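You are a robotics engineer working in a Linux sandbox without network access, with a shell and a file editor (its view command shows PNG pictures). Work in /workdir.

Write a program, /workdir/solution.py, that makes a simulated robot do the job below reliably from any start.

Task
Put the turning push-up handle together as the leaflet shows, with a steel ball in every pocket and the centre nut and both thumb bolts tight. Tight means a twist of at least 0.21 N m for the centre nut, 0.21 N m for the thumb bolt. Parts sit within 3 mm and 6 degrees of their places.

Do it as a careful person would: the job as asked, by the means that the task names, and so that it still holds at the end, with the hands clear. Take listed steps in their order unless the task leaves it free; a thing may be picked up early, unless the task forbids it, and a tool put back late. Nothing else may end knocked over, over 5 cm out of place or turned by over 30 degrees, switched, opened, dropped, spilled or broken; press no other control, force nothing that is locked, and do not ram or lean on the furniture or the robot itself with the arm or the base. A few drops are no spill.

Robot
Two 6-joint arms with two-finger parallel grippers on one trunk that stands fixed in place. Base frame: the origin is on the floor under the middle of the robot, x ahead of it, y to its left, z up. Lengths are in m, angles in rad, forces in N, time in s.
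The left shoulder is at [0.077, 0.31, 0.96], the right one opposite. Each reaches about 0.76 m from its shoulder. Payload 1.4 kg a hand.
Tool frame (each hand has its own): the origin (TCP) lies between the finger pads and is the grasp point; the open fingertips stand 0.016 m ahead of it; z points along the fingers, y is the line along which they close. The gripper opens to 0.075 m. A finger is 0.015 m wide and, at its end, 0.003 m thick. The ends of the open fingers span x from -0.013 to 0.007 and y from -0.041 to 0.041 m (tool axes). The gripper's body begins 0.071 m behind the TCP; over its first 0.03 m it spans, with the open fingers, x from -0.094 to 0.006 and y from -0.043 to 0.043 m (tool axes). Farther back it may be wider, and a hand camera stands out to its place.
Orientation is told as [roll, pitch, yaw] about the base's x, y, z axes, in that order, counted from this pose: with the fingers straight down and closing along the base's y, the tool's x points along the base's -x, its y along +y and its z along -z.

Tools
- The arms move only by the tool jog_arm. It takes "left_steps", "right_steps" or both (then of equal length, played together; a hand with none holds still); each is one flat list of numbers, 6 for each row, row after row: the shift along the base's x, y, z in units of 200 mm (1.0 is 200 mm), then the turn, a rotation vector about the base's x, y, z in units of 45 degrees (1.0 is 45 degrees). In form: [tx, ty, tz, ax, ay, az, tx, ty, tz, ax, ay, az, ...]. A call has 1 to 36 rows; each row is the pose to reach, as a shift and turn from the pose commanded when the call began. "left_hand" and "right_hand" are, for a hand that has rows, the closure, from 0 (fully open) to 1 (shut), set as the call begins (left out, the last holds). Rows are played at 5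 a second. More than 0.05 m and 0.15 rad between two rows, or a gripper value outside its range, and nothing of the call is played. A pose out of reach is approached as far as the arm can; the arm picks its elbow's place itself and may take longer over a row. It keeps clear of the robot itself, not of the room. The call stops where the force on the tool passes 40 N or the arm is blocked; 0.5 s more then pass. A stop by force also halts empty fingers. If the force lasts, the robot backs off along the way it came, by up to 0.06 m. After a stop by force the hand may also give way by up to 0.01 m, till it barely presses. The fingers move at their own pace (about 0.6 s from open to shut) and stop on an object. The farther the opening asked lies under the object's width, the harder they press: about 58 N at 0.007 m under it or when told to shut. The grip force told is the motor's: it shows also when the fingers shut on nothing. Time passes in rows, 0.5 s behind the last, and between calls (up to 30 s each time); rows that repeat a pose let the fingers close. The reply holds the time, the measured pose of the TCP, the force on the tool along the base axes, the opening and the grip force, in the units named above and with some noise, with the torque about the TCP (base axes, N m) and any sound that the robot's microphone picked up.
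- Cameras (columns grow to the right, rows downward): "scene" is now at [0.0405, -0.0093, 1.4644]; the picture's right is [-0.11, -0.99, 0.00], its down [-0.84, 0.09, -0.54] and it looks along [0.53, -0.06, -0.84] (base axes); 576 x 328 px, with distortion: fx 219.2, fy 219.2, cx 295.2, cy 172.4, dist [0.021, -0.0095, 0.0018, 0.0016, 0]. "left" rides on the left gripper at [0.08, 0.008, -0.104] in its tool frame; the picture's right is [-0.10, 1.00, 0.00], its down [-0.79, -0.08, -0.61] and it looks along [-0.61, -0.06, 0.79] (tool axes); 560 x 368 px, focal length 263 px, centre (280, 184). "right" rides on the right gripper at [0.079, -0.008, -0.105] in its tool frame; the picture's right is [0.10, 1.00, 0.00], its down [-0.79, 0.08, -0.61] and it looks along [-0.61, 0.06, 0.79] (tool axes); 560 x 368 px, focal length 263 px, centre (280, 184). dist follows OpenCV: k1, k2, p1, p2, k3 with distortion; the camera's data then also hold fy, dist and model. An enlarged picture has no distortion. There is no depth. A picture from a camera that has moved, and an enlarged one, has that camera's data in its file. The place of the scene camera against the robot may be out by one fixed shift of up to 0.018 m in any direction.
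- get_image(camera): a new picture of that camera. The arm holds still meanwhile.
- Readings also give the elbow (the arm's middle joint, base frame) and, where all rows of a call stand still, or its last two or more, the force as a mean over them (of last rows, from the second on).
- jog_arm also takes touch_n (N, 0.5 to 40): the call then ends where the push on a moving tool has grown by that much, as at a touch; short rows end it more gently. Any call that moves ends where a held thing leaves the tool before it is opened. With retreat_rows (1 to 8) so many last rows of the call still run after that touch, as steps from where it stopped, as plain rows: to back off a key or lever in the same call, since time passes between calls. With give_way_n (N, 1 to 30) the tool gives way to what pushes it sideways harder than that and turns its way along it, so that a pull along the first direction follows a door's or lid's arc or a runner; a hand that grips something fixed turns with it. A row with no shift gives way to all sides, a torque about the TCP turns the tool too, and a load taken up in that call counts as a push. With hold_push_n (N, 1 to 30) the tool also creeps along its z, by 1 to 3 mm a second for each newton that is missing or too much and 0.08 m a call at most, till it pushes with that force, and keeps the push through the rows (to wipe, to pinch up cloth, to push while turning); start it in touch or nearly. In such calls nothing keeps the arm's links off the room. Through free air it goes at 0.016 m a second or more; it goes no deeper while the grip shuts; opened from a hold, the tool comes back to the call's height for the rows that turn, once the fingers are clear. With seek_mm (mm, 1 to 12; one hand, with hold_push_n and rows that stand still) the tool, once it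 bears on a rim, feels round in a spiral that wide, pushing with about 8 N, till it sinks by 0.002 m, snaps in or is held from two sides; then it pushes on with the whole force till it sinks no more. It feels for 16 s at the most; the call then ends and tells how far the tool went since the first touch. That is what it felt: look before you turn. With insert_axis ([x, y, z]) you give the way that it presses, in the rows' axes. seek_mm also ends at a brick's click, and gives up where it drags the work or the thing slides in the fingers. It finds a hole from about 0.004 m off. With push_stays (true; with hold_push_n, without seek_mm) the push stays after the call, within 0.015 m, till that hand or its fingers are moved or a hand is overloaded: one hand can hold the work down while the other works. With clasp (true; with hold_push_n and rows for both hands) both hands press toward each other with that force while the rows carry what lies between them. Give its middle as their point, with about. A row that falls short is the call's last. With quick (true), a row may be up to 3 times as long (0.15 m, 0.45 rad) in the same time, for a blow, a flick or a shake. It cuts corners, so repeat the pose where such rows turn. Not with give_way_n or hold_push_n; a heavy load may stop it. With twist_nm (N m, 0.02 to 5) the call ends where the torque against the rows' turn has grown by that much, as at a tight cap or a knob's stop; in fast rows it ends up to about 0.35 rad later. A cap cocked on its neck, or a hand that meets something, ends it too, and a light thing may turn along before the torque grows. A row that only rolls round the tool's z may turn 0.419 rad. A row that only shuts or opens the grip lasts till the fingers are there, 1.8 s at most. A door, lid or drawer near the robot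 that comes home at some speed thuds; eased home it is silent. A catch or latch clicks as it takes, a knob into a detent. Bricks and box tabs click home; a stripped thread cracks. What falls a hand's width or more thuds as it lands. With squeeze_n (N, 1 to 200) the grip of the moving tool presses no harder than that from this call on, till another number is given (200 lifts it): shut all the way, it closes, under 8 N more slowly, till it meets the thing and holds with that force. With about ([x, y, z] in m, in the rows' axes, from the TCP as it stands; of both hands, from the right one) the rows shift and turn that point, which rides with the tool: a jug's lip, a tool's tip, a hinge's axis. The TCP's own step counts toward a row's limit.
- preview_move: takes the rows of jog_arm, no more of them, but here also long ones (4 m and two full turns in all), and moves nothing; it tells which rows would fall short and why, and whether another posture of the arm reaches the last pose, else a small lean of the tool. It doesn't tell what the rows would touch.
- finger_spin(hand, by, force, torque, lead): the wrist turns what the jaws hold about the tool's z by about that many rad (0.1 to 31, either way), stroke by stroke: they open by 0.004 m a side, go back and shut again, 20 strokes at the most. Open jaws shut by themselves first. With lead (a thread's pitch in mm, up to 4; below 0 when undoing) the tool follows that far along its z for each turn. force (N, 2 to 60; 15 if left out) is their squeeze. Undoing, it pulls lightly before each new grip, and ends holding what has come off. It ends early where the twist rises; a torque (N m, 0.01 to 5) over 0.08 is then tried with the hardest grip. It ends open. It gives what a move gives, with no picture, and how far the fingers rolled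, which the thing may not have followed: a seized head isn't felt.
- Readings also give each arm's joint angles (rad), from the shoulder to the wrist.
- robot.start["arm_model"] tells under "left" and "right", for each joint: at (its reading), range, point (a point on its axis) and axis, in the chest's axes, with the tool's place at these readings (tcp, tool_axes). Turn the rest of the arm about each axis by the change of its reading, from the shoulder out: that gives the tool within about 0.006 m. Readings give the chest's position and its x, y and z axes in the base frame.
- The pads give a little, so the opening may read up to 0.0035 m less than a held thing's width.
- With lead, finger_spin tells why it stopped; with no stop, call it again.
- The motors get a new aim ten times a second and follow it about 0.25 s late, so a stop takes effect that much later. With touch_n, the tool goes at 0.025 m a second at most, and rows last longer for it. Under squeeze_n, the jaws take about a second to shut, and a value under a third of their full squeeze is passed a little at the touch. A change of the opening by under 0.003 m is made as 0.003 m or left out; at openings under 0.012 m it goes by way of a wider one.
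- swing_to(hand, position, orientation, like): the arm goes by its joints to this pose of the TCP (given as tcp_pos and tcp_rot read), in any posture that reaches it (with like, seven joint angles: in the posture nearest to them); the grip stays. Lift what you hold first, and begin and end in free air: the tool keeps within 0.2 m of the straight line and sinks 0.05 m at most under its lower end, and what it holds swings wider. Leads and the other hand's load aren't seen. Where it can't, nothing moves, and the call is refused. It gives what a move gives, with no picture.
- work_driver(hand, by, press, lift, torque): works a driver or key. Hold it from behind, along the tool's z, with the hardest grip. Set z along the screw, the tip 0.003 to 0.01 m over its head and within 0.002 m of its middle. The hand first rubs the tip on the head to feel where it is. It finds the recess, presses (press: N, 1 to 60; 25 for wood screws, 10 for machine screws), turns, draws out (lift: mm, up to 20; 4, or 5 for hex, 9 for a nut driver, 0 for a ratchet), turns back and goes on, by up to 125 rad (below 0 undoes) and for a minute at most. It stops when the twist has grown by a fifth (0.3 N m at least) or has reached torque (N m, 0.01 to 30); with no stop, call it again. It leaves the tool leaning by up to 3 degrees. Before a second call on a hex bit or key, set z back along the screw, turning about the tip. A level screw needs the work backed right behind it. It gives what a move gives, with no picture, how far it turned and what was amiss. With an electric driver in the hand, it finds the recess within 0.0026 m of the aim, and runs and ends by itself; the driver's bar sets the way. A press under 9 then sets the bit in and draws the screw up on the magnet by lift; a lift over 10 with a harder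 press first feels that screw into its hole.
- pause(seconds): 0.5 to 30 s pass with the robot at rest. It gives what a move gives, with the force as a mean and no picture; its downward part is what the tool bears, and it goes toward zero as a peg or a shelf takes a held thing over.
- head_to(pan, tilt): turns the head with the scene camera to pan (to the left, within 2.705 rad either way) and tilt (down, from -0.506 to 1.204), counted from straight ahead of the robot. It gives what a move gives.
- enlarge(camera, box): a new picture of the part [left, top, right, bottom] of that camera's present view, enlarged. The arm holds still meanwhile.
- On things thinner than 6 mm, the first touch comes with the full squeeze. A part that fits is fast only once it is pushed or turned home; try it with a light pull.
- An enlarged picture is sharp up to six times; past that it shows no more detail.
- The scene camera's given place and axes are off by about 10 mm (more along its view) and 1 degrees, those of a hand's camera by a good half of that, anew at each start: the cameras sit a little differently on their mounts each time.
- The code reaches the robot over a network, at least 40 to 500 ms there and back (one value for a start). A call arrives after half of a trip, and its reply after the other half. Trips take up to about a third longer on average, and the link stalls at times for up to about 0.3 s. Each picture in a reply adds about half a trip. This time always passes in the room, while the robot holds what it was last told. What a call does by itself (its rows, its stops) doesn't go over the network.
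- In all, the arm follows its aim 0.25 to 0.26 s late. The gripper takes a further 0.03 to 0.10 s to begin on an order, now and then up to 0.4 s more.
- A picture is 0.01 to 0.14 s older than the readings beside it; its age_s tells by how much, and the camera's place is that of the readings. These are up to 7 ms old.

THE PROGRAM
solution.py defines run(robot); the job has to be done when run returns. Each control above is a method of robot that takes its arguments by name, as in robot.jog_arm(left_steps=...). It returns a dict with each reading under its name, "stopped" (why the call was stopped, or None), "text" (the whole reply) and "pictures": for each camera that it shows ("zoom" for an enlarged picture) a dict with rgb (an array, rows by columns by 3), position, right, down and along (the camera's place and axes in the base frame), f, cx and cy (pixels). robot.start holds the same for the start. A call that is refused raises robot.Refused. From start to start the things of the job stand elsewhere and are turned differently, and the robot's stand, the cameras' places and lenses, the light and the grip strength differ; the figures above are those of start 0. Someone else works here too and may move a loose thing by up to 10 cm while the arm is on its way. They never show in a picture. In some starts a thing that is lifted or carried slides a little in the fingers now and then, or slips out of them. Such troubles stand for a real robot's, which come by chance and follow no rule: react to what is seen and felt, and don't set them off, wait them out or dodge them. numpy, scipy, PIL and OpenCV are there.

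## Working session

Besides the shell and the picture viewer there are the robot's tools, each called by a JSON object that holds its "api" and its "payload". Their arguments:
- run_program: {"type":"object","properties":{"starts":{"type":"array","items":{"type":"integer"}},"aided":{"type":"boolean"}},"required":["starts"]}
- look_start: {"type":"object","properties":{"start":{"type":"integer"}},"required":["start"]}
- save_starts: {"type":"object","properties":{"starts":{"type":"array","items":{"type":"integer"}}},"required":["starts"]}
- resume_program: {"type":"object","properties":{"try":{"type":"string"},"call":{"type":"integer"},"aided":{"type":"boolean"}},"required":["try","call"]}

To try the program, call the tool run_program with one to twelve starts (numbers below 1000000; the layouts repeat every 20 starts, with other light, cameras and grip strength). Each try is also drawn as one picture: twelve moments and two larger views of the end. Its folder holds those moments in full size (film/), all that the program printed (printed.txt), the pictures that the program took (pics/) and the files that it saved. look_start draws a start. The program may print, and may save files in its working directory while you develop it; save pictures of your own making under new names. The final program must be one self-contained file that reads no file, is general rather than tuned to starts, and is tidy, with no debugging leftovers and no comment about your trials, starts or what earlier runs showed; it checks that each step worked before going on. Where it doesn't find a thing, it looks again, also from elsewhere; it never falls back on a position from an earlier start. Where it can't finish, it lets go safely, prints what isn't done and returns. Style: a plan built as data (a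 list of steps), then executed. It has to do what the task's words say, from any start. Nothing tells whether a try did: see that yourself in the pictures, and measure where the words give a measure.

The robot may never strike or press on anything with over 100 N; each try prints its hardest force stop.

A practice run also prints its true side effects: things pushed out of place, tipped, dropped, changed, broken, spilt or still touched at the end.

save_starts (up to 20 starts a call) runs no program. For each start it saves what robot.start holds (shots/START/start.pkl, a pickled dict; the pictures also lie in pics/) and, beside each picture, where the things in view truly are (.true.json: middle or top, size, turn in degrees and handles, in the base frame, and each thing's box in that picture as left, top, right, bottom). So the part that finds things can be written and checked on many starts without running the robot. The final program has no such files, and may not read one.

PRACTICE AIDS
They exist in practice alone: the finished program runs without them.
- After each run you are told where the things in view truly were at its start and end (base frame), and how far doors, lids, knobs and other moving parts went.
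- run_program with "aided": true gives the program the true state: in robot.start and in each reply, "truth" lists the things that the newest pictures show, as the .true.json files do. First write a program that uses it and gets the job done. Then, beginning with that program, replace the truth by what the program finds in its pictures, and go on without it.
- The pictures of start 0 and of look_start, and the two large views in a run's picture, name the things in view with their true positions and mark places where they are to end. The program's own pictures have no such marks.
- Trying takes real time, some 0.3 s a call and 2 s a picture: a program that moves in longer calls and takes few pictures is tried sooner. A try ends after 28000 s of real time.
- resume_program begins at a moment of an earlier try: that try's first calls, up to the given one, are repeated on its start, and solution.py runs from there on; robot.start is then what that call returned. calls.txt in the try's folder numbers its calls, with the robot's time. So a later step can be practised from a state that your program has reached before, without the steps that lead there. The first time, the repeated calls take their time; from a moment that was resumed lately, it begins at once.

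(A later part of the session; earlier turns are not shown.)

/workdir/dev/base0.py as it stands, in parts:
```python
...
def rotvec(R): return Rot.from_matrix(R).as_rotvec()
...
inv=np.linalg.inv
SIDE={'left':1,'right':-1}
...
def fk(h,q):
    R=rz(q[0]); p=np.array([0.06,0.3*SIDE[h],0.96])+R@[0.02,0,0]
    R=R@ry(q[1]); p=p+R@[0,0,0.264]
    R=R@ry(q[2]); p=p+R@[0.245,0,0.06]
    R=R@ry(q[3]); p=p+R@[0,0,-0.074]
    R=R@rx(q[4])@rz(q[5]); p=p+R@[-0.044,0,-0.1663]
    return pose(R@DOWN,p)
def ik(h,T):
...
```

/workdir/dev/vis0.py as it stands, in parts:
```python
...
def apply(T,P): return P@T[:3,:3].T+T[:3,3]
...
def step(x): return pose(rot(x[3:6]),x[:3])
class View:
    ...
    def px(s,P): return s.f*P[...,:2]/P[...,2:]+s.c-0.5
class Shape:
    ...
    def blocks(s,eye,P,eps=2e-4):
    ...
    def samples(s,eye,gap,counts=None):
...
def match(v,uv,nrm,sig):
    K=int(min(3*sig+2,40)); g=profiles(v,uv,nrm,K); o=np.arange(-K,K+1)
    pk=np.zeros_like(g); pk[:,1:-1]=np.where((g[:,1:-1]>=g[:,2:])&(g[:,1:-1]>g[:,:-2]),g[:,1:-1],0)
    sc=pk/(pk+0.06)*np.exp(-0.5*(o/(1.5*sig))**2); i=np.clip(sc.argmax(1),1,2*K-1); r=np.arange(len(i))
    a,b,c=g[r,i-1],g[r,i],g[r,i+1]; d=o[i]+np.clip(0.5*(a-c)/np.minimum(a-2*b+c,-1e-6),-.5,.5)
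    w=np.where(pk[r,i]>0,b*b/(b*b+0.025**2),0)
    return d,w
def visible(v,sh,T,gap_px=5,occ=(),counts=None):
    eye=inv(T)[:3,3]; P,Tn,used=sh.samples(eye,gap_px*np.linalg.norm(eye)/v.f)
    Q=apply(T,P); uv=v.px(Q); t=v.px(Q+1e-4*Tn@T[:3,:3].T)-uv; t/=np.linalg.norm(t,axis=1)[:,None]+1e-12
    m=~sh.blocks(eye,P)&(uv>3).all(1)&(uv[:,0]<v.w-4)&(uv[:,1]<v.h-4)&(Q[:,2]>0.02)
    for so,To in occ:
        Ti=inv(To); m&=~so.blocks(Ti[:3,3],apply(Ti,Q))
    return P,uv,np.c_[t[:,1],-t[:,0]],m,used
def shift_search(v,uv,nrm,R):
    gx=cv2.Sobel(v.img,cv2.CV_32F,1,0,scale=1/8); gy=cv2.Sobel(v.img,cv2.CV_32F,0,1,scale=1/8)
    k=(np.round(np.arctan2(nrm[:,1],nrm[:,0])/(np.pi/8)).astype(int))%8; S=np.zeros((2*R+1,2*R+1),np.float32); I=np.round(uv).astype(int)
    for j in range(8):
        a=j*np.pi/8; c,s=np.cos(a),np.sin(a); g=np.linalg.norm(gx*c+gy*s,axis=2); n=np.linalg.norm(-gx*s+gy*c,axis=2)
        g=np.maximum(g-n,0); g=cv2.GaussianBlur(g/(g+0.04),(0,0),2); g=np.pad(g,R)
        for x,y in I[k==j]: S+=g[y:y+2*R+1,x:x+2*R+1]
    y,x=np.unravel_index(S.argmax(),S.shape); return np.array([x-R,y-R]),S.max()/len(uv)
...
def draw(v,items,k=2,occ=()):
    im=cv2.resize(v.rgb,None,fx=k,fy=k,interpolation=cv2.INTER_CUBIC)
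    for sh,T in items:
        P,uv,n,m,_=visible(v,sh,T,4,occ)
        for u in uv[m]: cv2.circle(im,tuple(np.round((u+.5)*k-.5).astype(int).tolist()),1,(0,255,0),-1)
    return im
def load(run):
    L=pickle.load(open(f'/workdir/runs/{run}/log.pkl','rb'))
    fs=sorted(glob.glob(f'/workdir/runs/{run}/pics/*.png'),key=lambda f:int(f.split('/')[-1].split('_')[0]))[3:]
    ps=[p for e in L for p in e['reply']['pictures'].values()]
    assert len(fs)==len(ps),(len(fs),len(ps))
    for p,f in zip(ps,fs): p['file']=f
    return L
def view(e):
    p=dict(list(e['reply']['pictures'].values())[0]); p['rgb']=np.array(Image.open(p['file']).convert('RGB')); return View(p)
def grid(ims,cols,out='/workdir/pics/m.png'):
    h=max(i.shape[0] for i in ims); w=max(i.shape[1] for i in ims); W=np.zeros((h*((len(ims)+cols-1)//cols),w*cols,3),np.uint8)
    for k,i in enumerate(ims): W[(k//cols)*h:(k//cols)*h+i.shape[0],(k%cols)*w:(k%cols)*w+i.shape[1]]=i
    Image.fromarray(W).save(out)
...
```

View /workdir/pics/m.png

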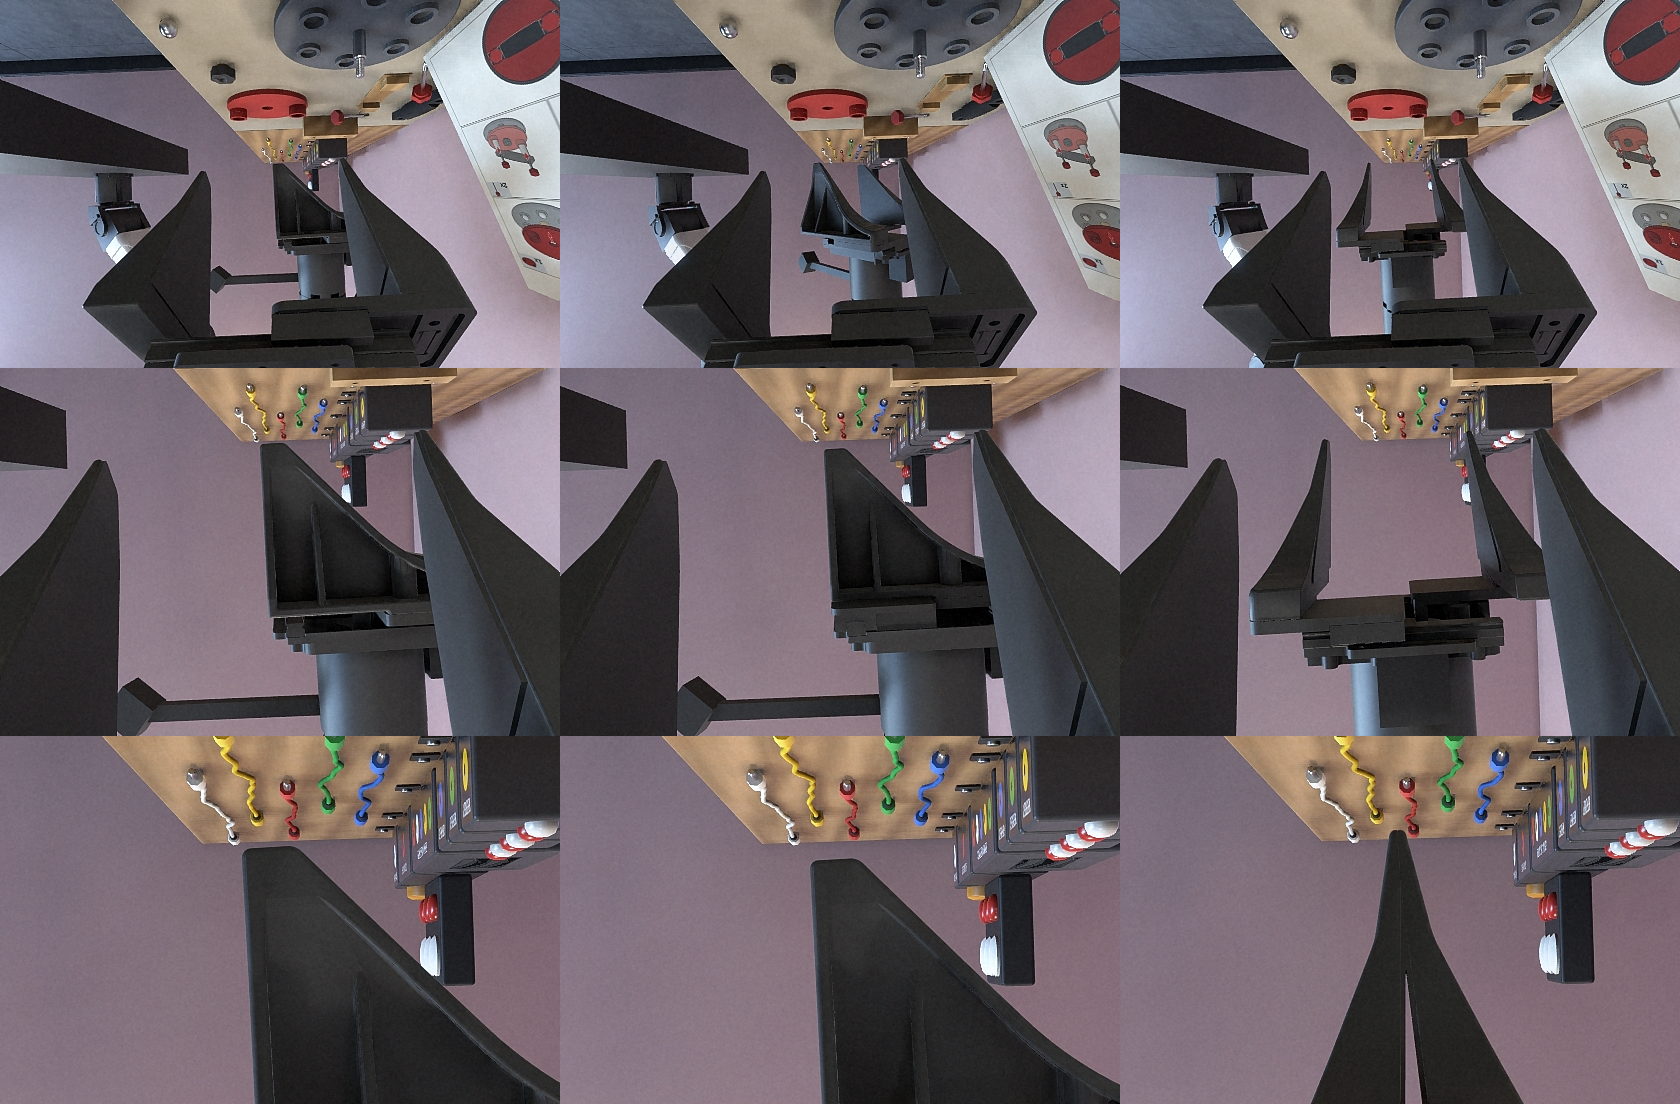

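```bash
cd /workdir/dev && cat >> vis0.py <<'EOF'
def tagged(run,name): return [e for e in load(run) if e.get('tag',('',))[0]==name]
def calcam(s,h,told):
    c=pickle.load(open('/workdir/dev/cal.pkl','rb'))[s,h]; X=fk(h,ik(h,told@inv(c['M0']))+c['dq']); X[:3,3]+=c['p0']; return X,X@c['M']
EOF
cat > t7.py <<'EOF'
from vis0 import *
own=tagged('006_start10','own'); g1=tagged('006_start10','g1'); g2=tagged('006_start10','g2')
def ortho(v,T,axis,val,ur,vr,k=4000):
    a=np.arange(ur[0],ur[1],1/k); b=np.arange(vr[0],vr[1],1/k); A,B=np.meshgrid(a,b); P=np.zeros(A.shape+(3,)); P[...,2]=B; P[...,axis]=val; P[...,1-axis]=A
    uv=v.px(apply(T,P)).astype(np.float32); im=cv2.remap(v.rgb,uv[...,0],uv[...,1],cv2.INTER_CUBIC); im=(255*(im/255.)**0.6).astype(np.uint8)
    for t in np.arange(-0.2,0.2,0.01):
        col=(255,255,0) if abs(t)<1e-6 else (0,160,0)
        x=int(round((t-ur[0])*k)); y=int(round((t-vr[0])*k))
        if 0<=x<im.shape[1]: im[::3,x]=col
        if 0<=y<im.shape[0]: im[y,::3]=col
    return im
ims=[]
for i,G,axis,val,ur,vr,k in ((1,g1,1,0.004,(-0.11,0.11),(-0.13,0.03),4000),(4,g1,0,0.0065,(-0.11,0.11),(-0.13,0.03),4000),(1,g2,1,0.001,(-0.05,0.02),(-0.03,0.03),10000),(5,g2,0,0.0065,(-0.035,0.035),(-0.03,0.03),10000)):
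    F,_=calcam(10,'right',view(own[i]).told); v=view(G[i]); _,C=calcam(10,'left',v.told)
    ims.append(ortho(v,inv(C)@F,axis,val,ur,vr,k))
grid(ims,2)
EOF
python3 t7.py
```

```text
(no output)
```

View /workdir/pics/m.png

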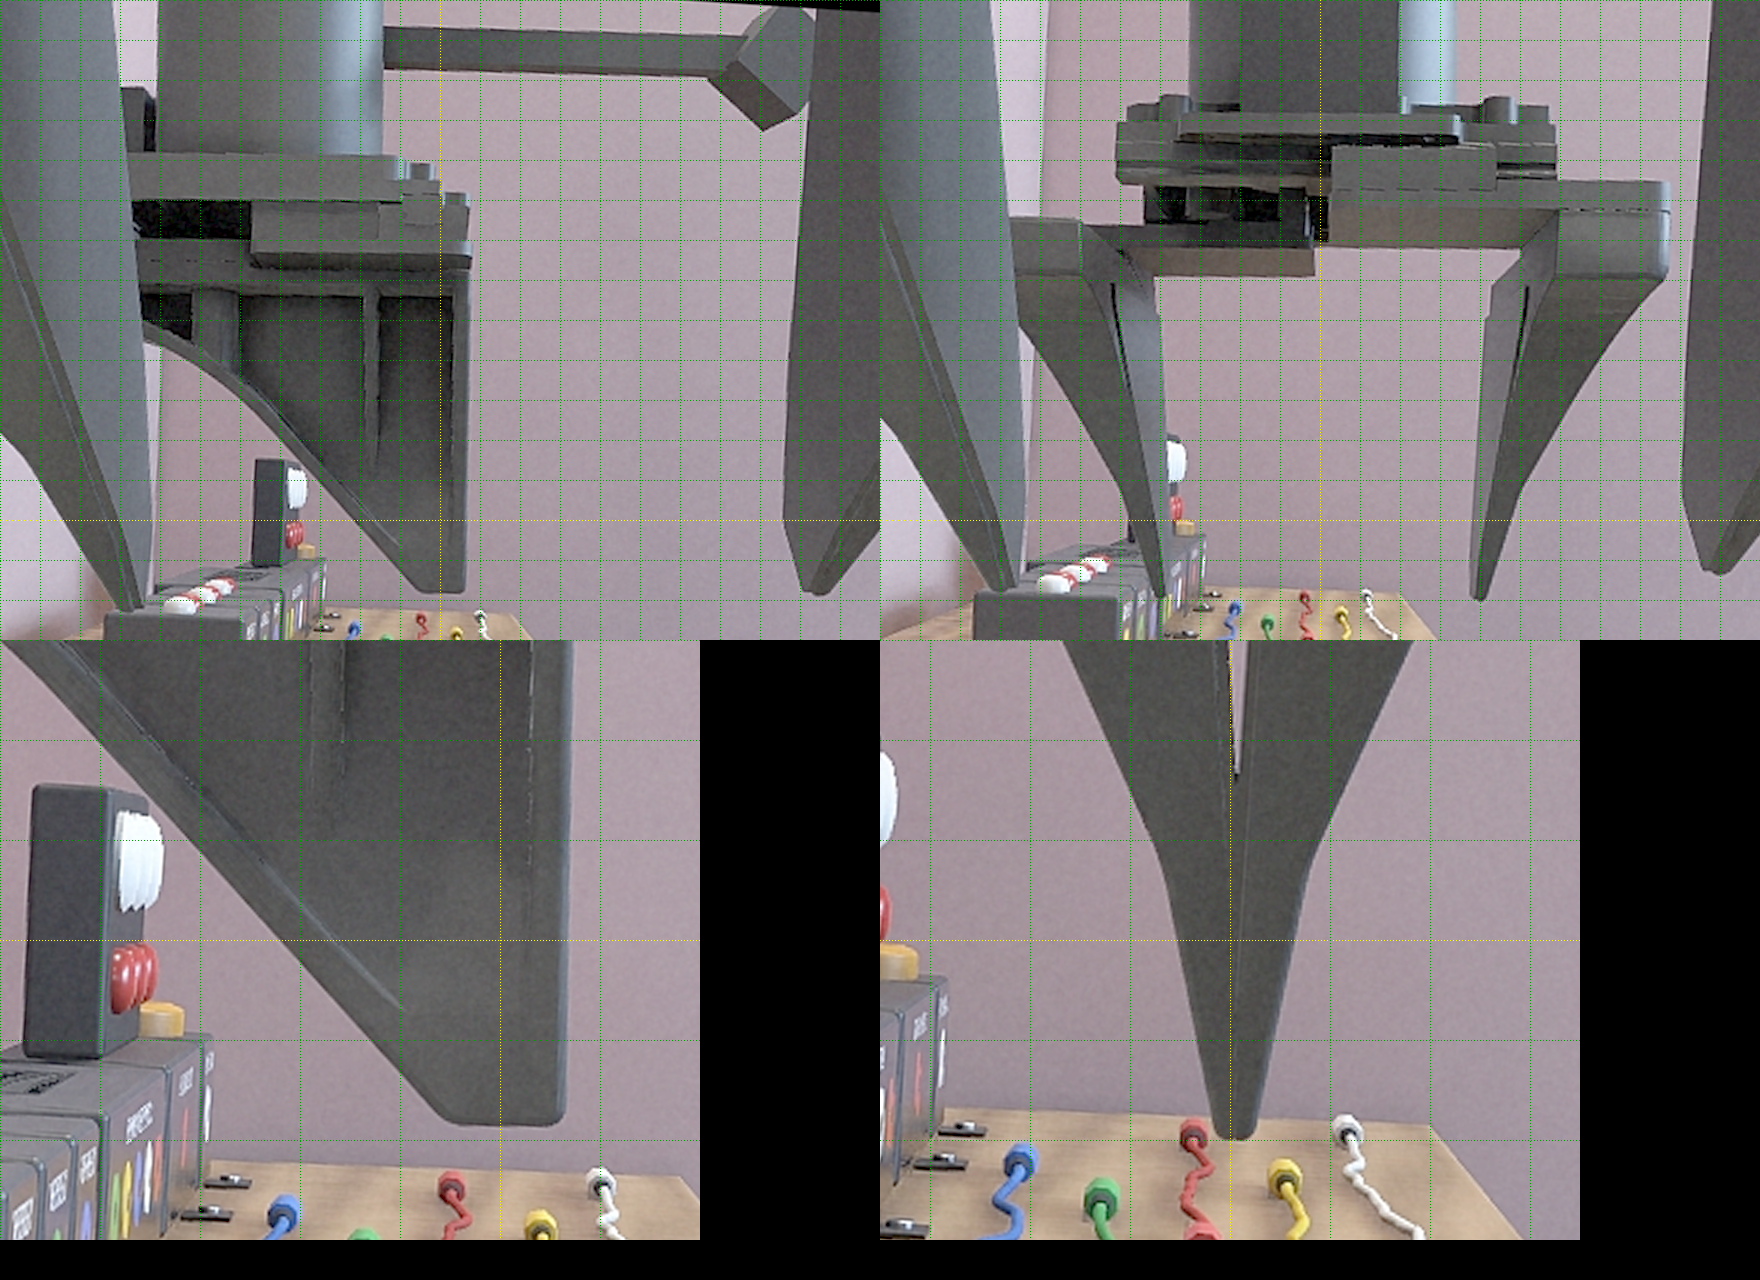

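```bash
cd /workdir/dev && cat >> vis0.py <<'EOF'
FING=dict(xf=0.0066,zt=0.016,t0=0.0028,t1=0.0072,t2=0.009,t3=0.018,xb=-0.005,xs=-0.03,e=0.0,e2=0.0,xo=0.006,xo2=0.006,zc=0.016)
def finger_shape(d,gap):
    sh=Shape()
    for s in (1,-1):
        y=lambda t:s*(gap/2+t)
        sh.lines+=[((d['xo'],y(d['t0']),0.0145),(d['xo'],y(d['t1']),-0.008)),((d['xo2'],y(d['t2']),-0.014),(d['xo2'],y(d['t3']),-0.033)),
                   ((d['xb']-0.0005,y(d['e']),0.0155),(d['xs'],y(d['e2']),-0.0115)),((d['xf']-.001,y(d['e']),d['zt']),(d['xb']+.001,y(d['e']),d['zt'])),
                   ((d['xf'],y(0.0),d['zc']),(d['xf'],y(0.0018),d['zc']))]
    return sh
EOF
cat > t8.py <<'EOF'
from vis0 import *
cal=pickle.load(open('cal.pkl','rb')); groups=[]
for s in (0,10):
    E=tagged(f'005_start{s}','fingers')
    for h in SIDE:
        vs=[(view(e),e['last'][h+'_finger_gap']) for e in E if e['args']['camera']==h and e['tag'][1]>0.03]
        T=inv(cal[s,h]['M']); v,g=vs[0]; sh=finger_shape(FING,g)
        P,uv,n,m,_=visible(v,sh,T); d,sc=shift_search(v,uv[m],n[m],40); T=T.copy(); T[:2,3]+=d/v.f*0.14; print(s,h,d,sc,[g for v,g in vs])
        groups.append([vs,T,T.copy(),cal[s,h]])
d=dict(FING); keys=['t0','t1','t2','t3','xb','xs','e','e2','xo','xo2','zc']; nk=len(keys)
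for sg in (8,6,4,3,2,2,1.5,1,1,1):
    N=6*len(groups)+nk; blocks=[]
    for i,(vs,T,T0,c) in enumerate(groups):
        for v,g in vs:
            P,uv,n,m,used=visible(v,finger_shape(d,g),T,3); dd,w=match(v,uv[m],n[m],sg)
            J=[((v.px(apply(T@step(e*1e-5),P))-uv)*n).sum(1)/1e-5 for e in np.eye(6)]
            J+=[((v.px(apply(T,finger_shape({**d,k:d[k]+1e-5},g).samples(np.zeros(3),1,used)[0]))-uv)*n).sum(1)/1e-5 for k in keys]
            blocks.append((np.r_[6*i:6*i+6,N-nk:N],np.array(J).T[m],dd,w))
    x=np.zeros(N)
    for it in range(4):
        H=np.diag(([1e4]*3+[3e5]*3)*len(groups)+[3e6 if sg>3 else 5e5]*nk).astype(float); gr=np.zeros(N)
        for i,(vs,T,T0,c) in enumerate(groups): gr[6*i+3:6*i+6]=3e5*rotvec(T[:3,:3].T@T0[:3,:3])
        gr[N-nk:]=H.diagonal()[N-nk:]*[FING[k]-d[k] for k in keys]
        for ix,A,dd,w in blocks:
            r=dd-A@x[ix]; ww=w/(1+(r/sg)**2)**2; H[np.ix_(ix,ix)]+=A.T@(A*ww[:,None]); gr[ix]+=A.T@(ww*dd)
        x=np.linalg.solve(H,gr)
    for i,G in enumerate(groups): G[1]=G[1]@step(x[6*i:6*i+6])
    for k,dx in zip(keys,x[N-nk:]): d[k]+=dx
print({k:round(float(v),5) for k,v in d.items()}, np.median(abs(r)))
for vs,T,T0,c in groups: X=c['M']@T; print(inv(T)[:3,3]*1e3,'finger in flange',X[:3,3]*1e3,np.degrees(rotvec(X[:3,:3])),'mount rot',np.degrees(rotvec((c['M0']@T)[:3,:3])))
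grid([draw(v,[(finger_shape(d,g),groups[i][1])],1.5) for i in (1,2) for v,g in groups[i][0]],2)
pickle.dump(d,open('fing.pkl','wb'))
EOF
python3 t8.py
```

```text
0 left [-3 -2] 0.5070323 [0.0749, 0.0399]
0 right [-2 -1] 0.4812609 [0.0749, 0.0399]
10 left [-7 -1] 0.52577686 [0.0749, 0.04]
10 right [2 0] 0.6154888 [0.0749, 0.04]
{'xf': 0.0066, 'zt': 0.016, 't0': 0.00303, 't1': 0.00707, 't2': 0.00866, 't3': 0.01668, 'xb': -0.00481, 'xs': -0.02961, 'e': -8e-05, 'e2': 0.00065, 'xo': 0.0067, 'xo2': 0.00693, 'zc': 0.016} 0.1961686879275224
[  76.0749    8.8543 -110.1762] finger in flange [-0.2272 -0.3178 -0.9159] [-0.2366 -0.0113  0.7539] mount rot [ 0.1273  0.443  -0.7167]
[ 69.4027 -14.1252 -99.5977] finger in flange [-0.3411 -0.8168 -1.2278] [ 0.12   -0.0523 -0.5993] mount rot [ 0.3086 -0.1472 -0.1311]
[  86.9152   12.373  -105.7979] finger in flange [-0.1433 -1.9203 -0.1482] [ 0.1183  0.0844 -0.8263] mount rot [ 0.0458  0.0936 -0.0173]
[ 80.6873  -6.0068 -99.6028] finger in flange [-0.6433  0.4433  0.0048] [ 0.0178 -0.0293  0.1347] mount rot [-0.2877  0.1465 -0.2039]
```

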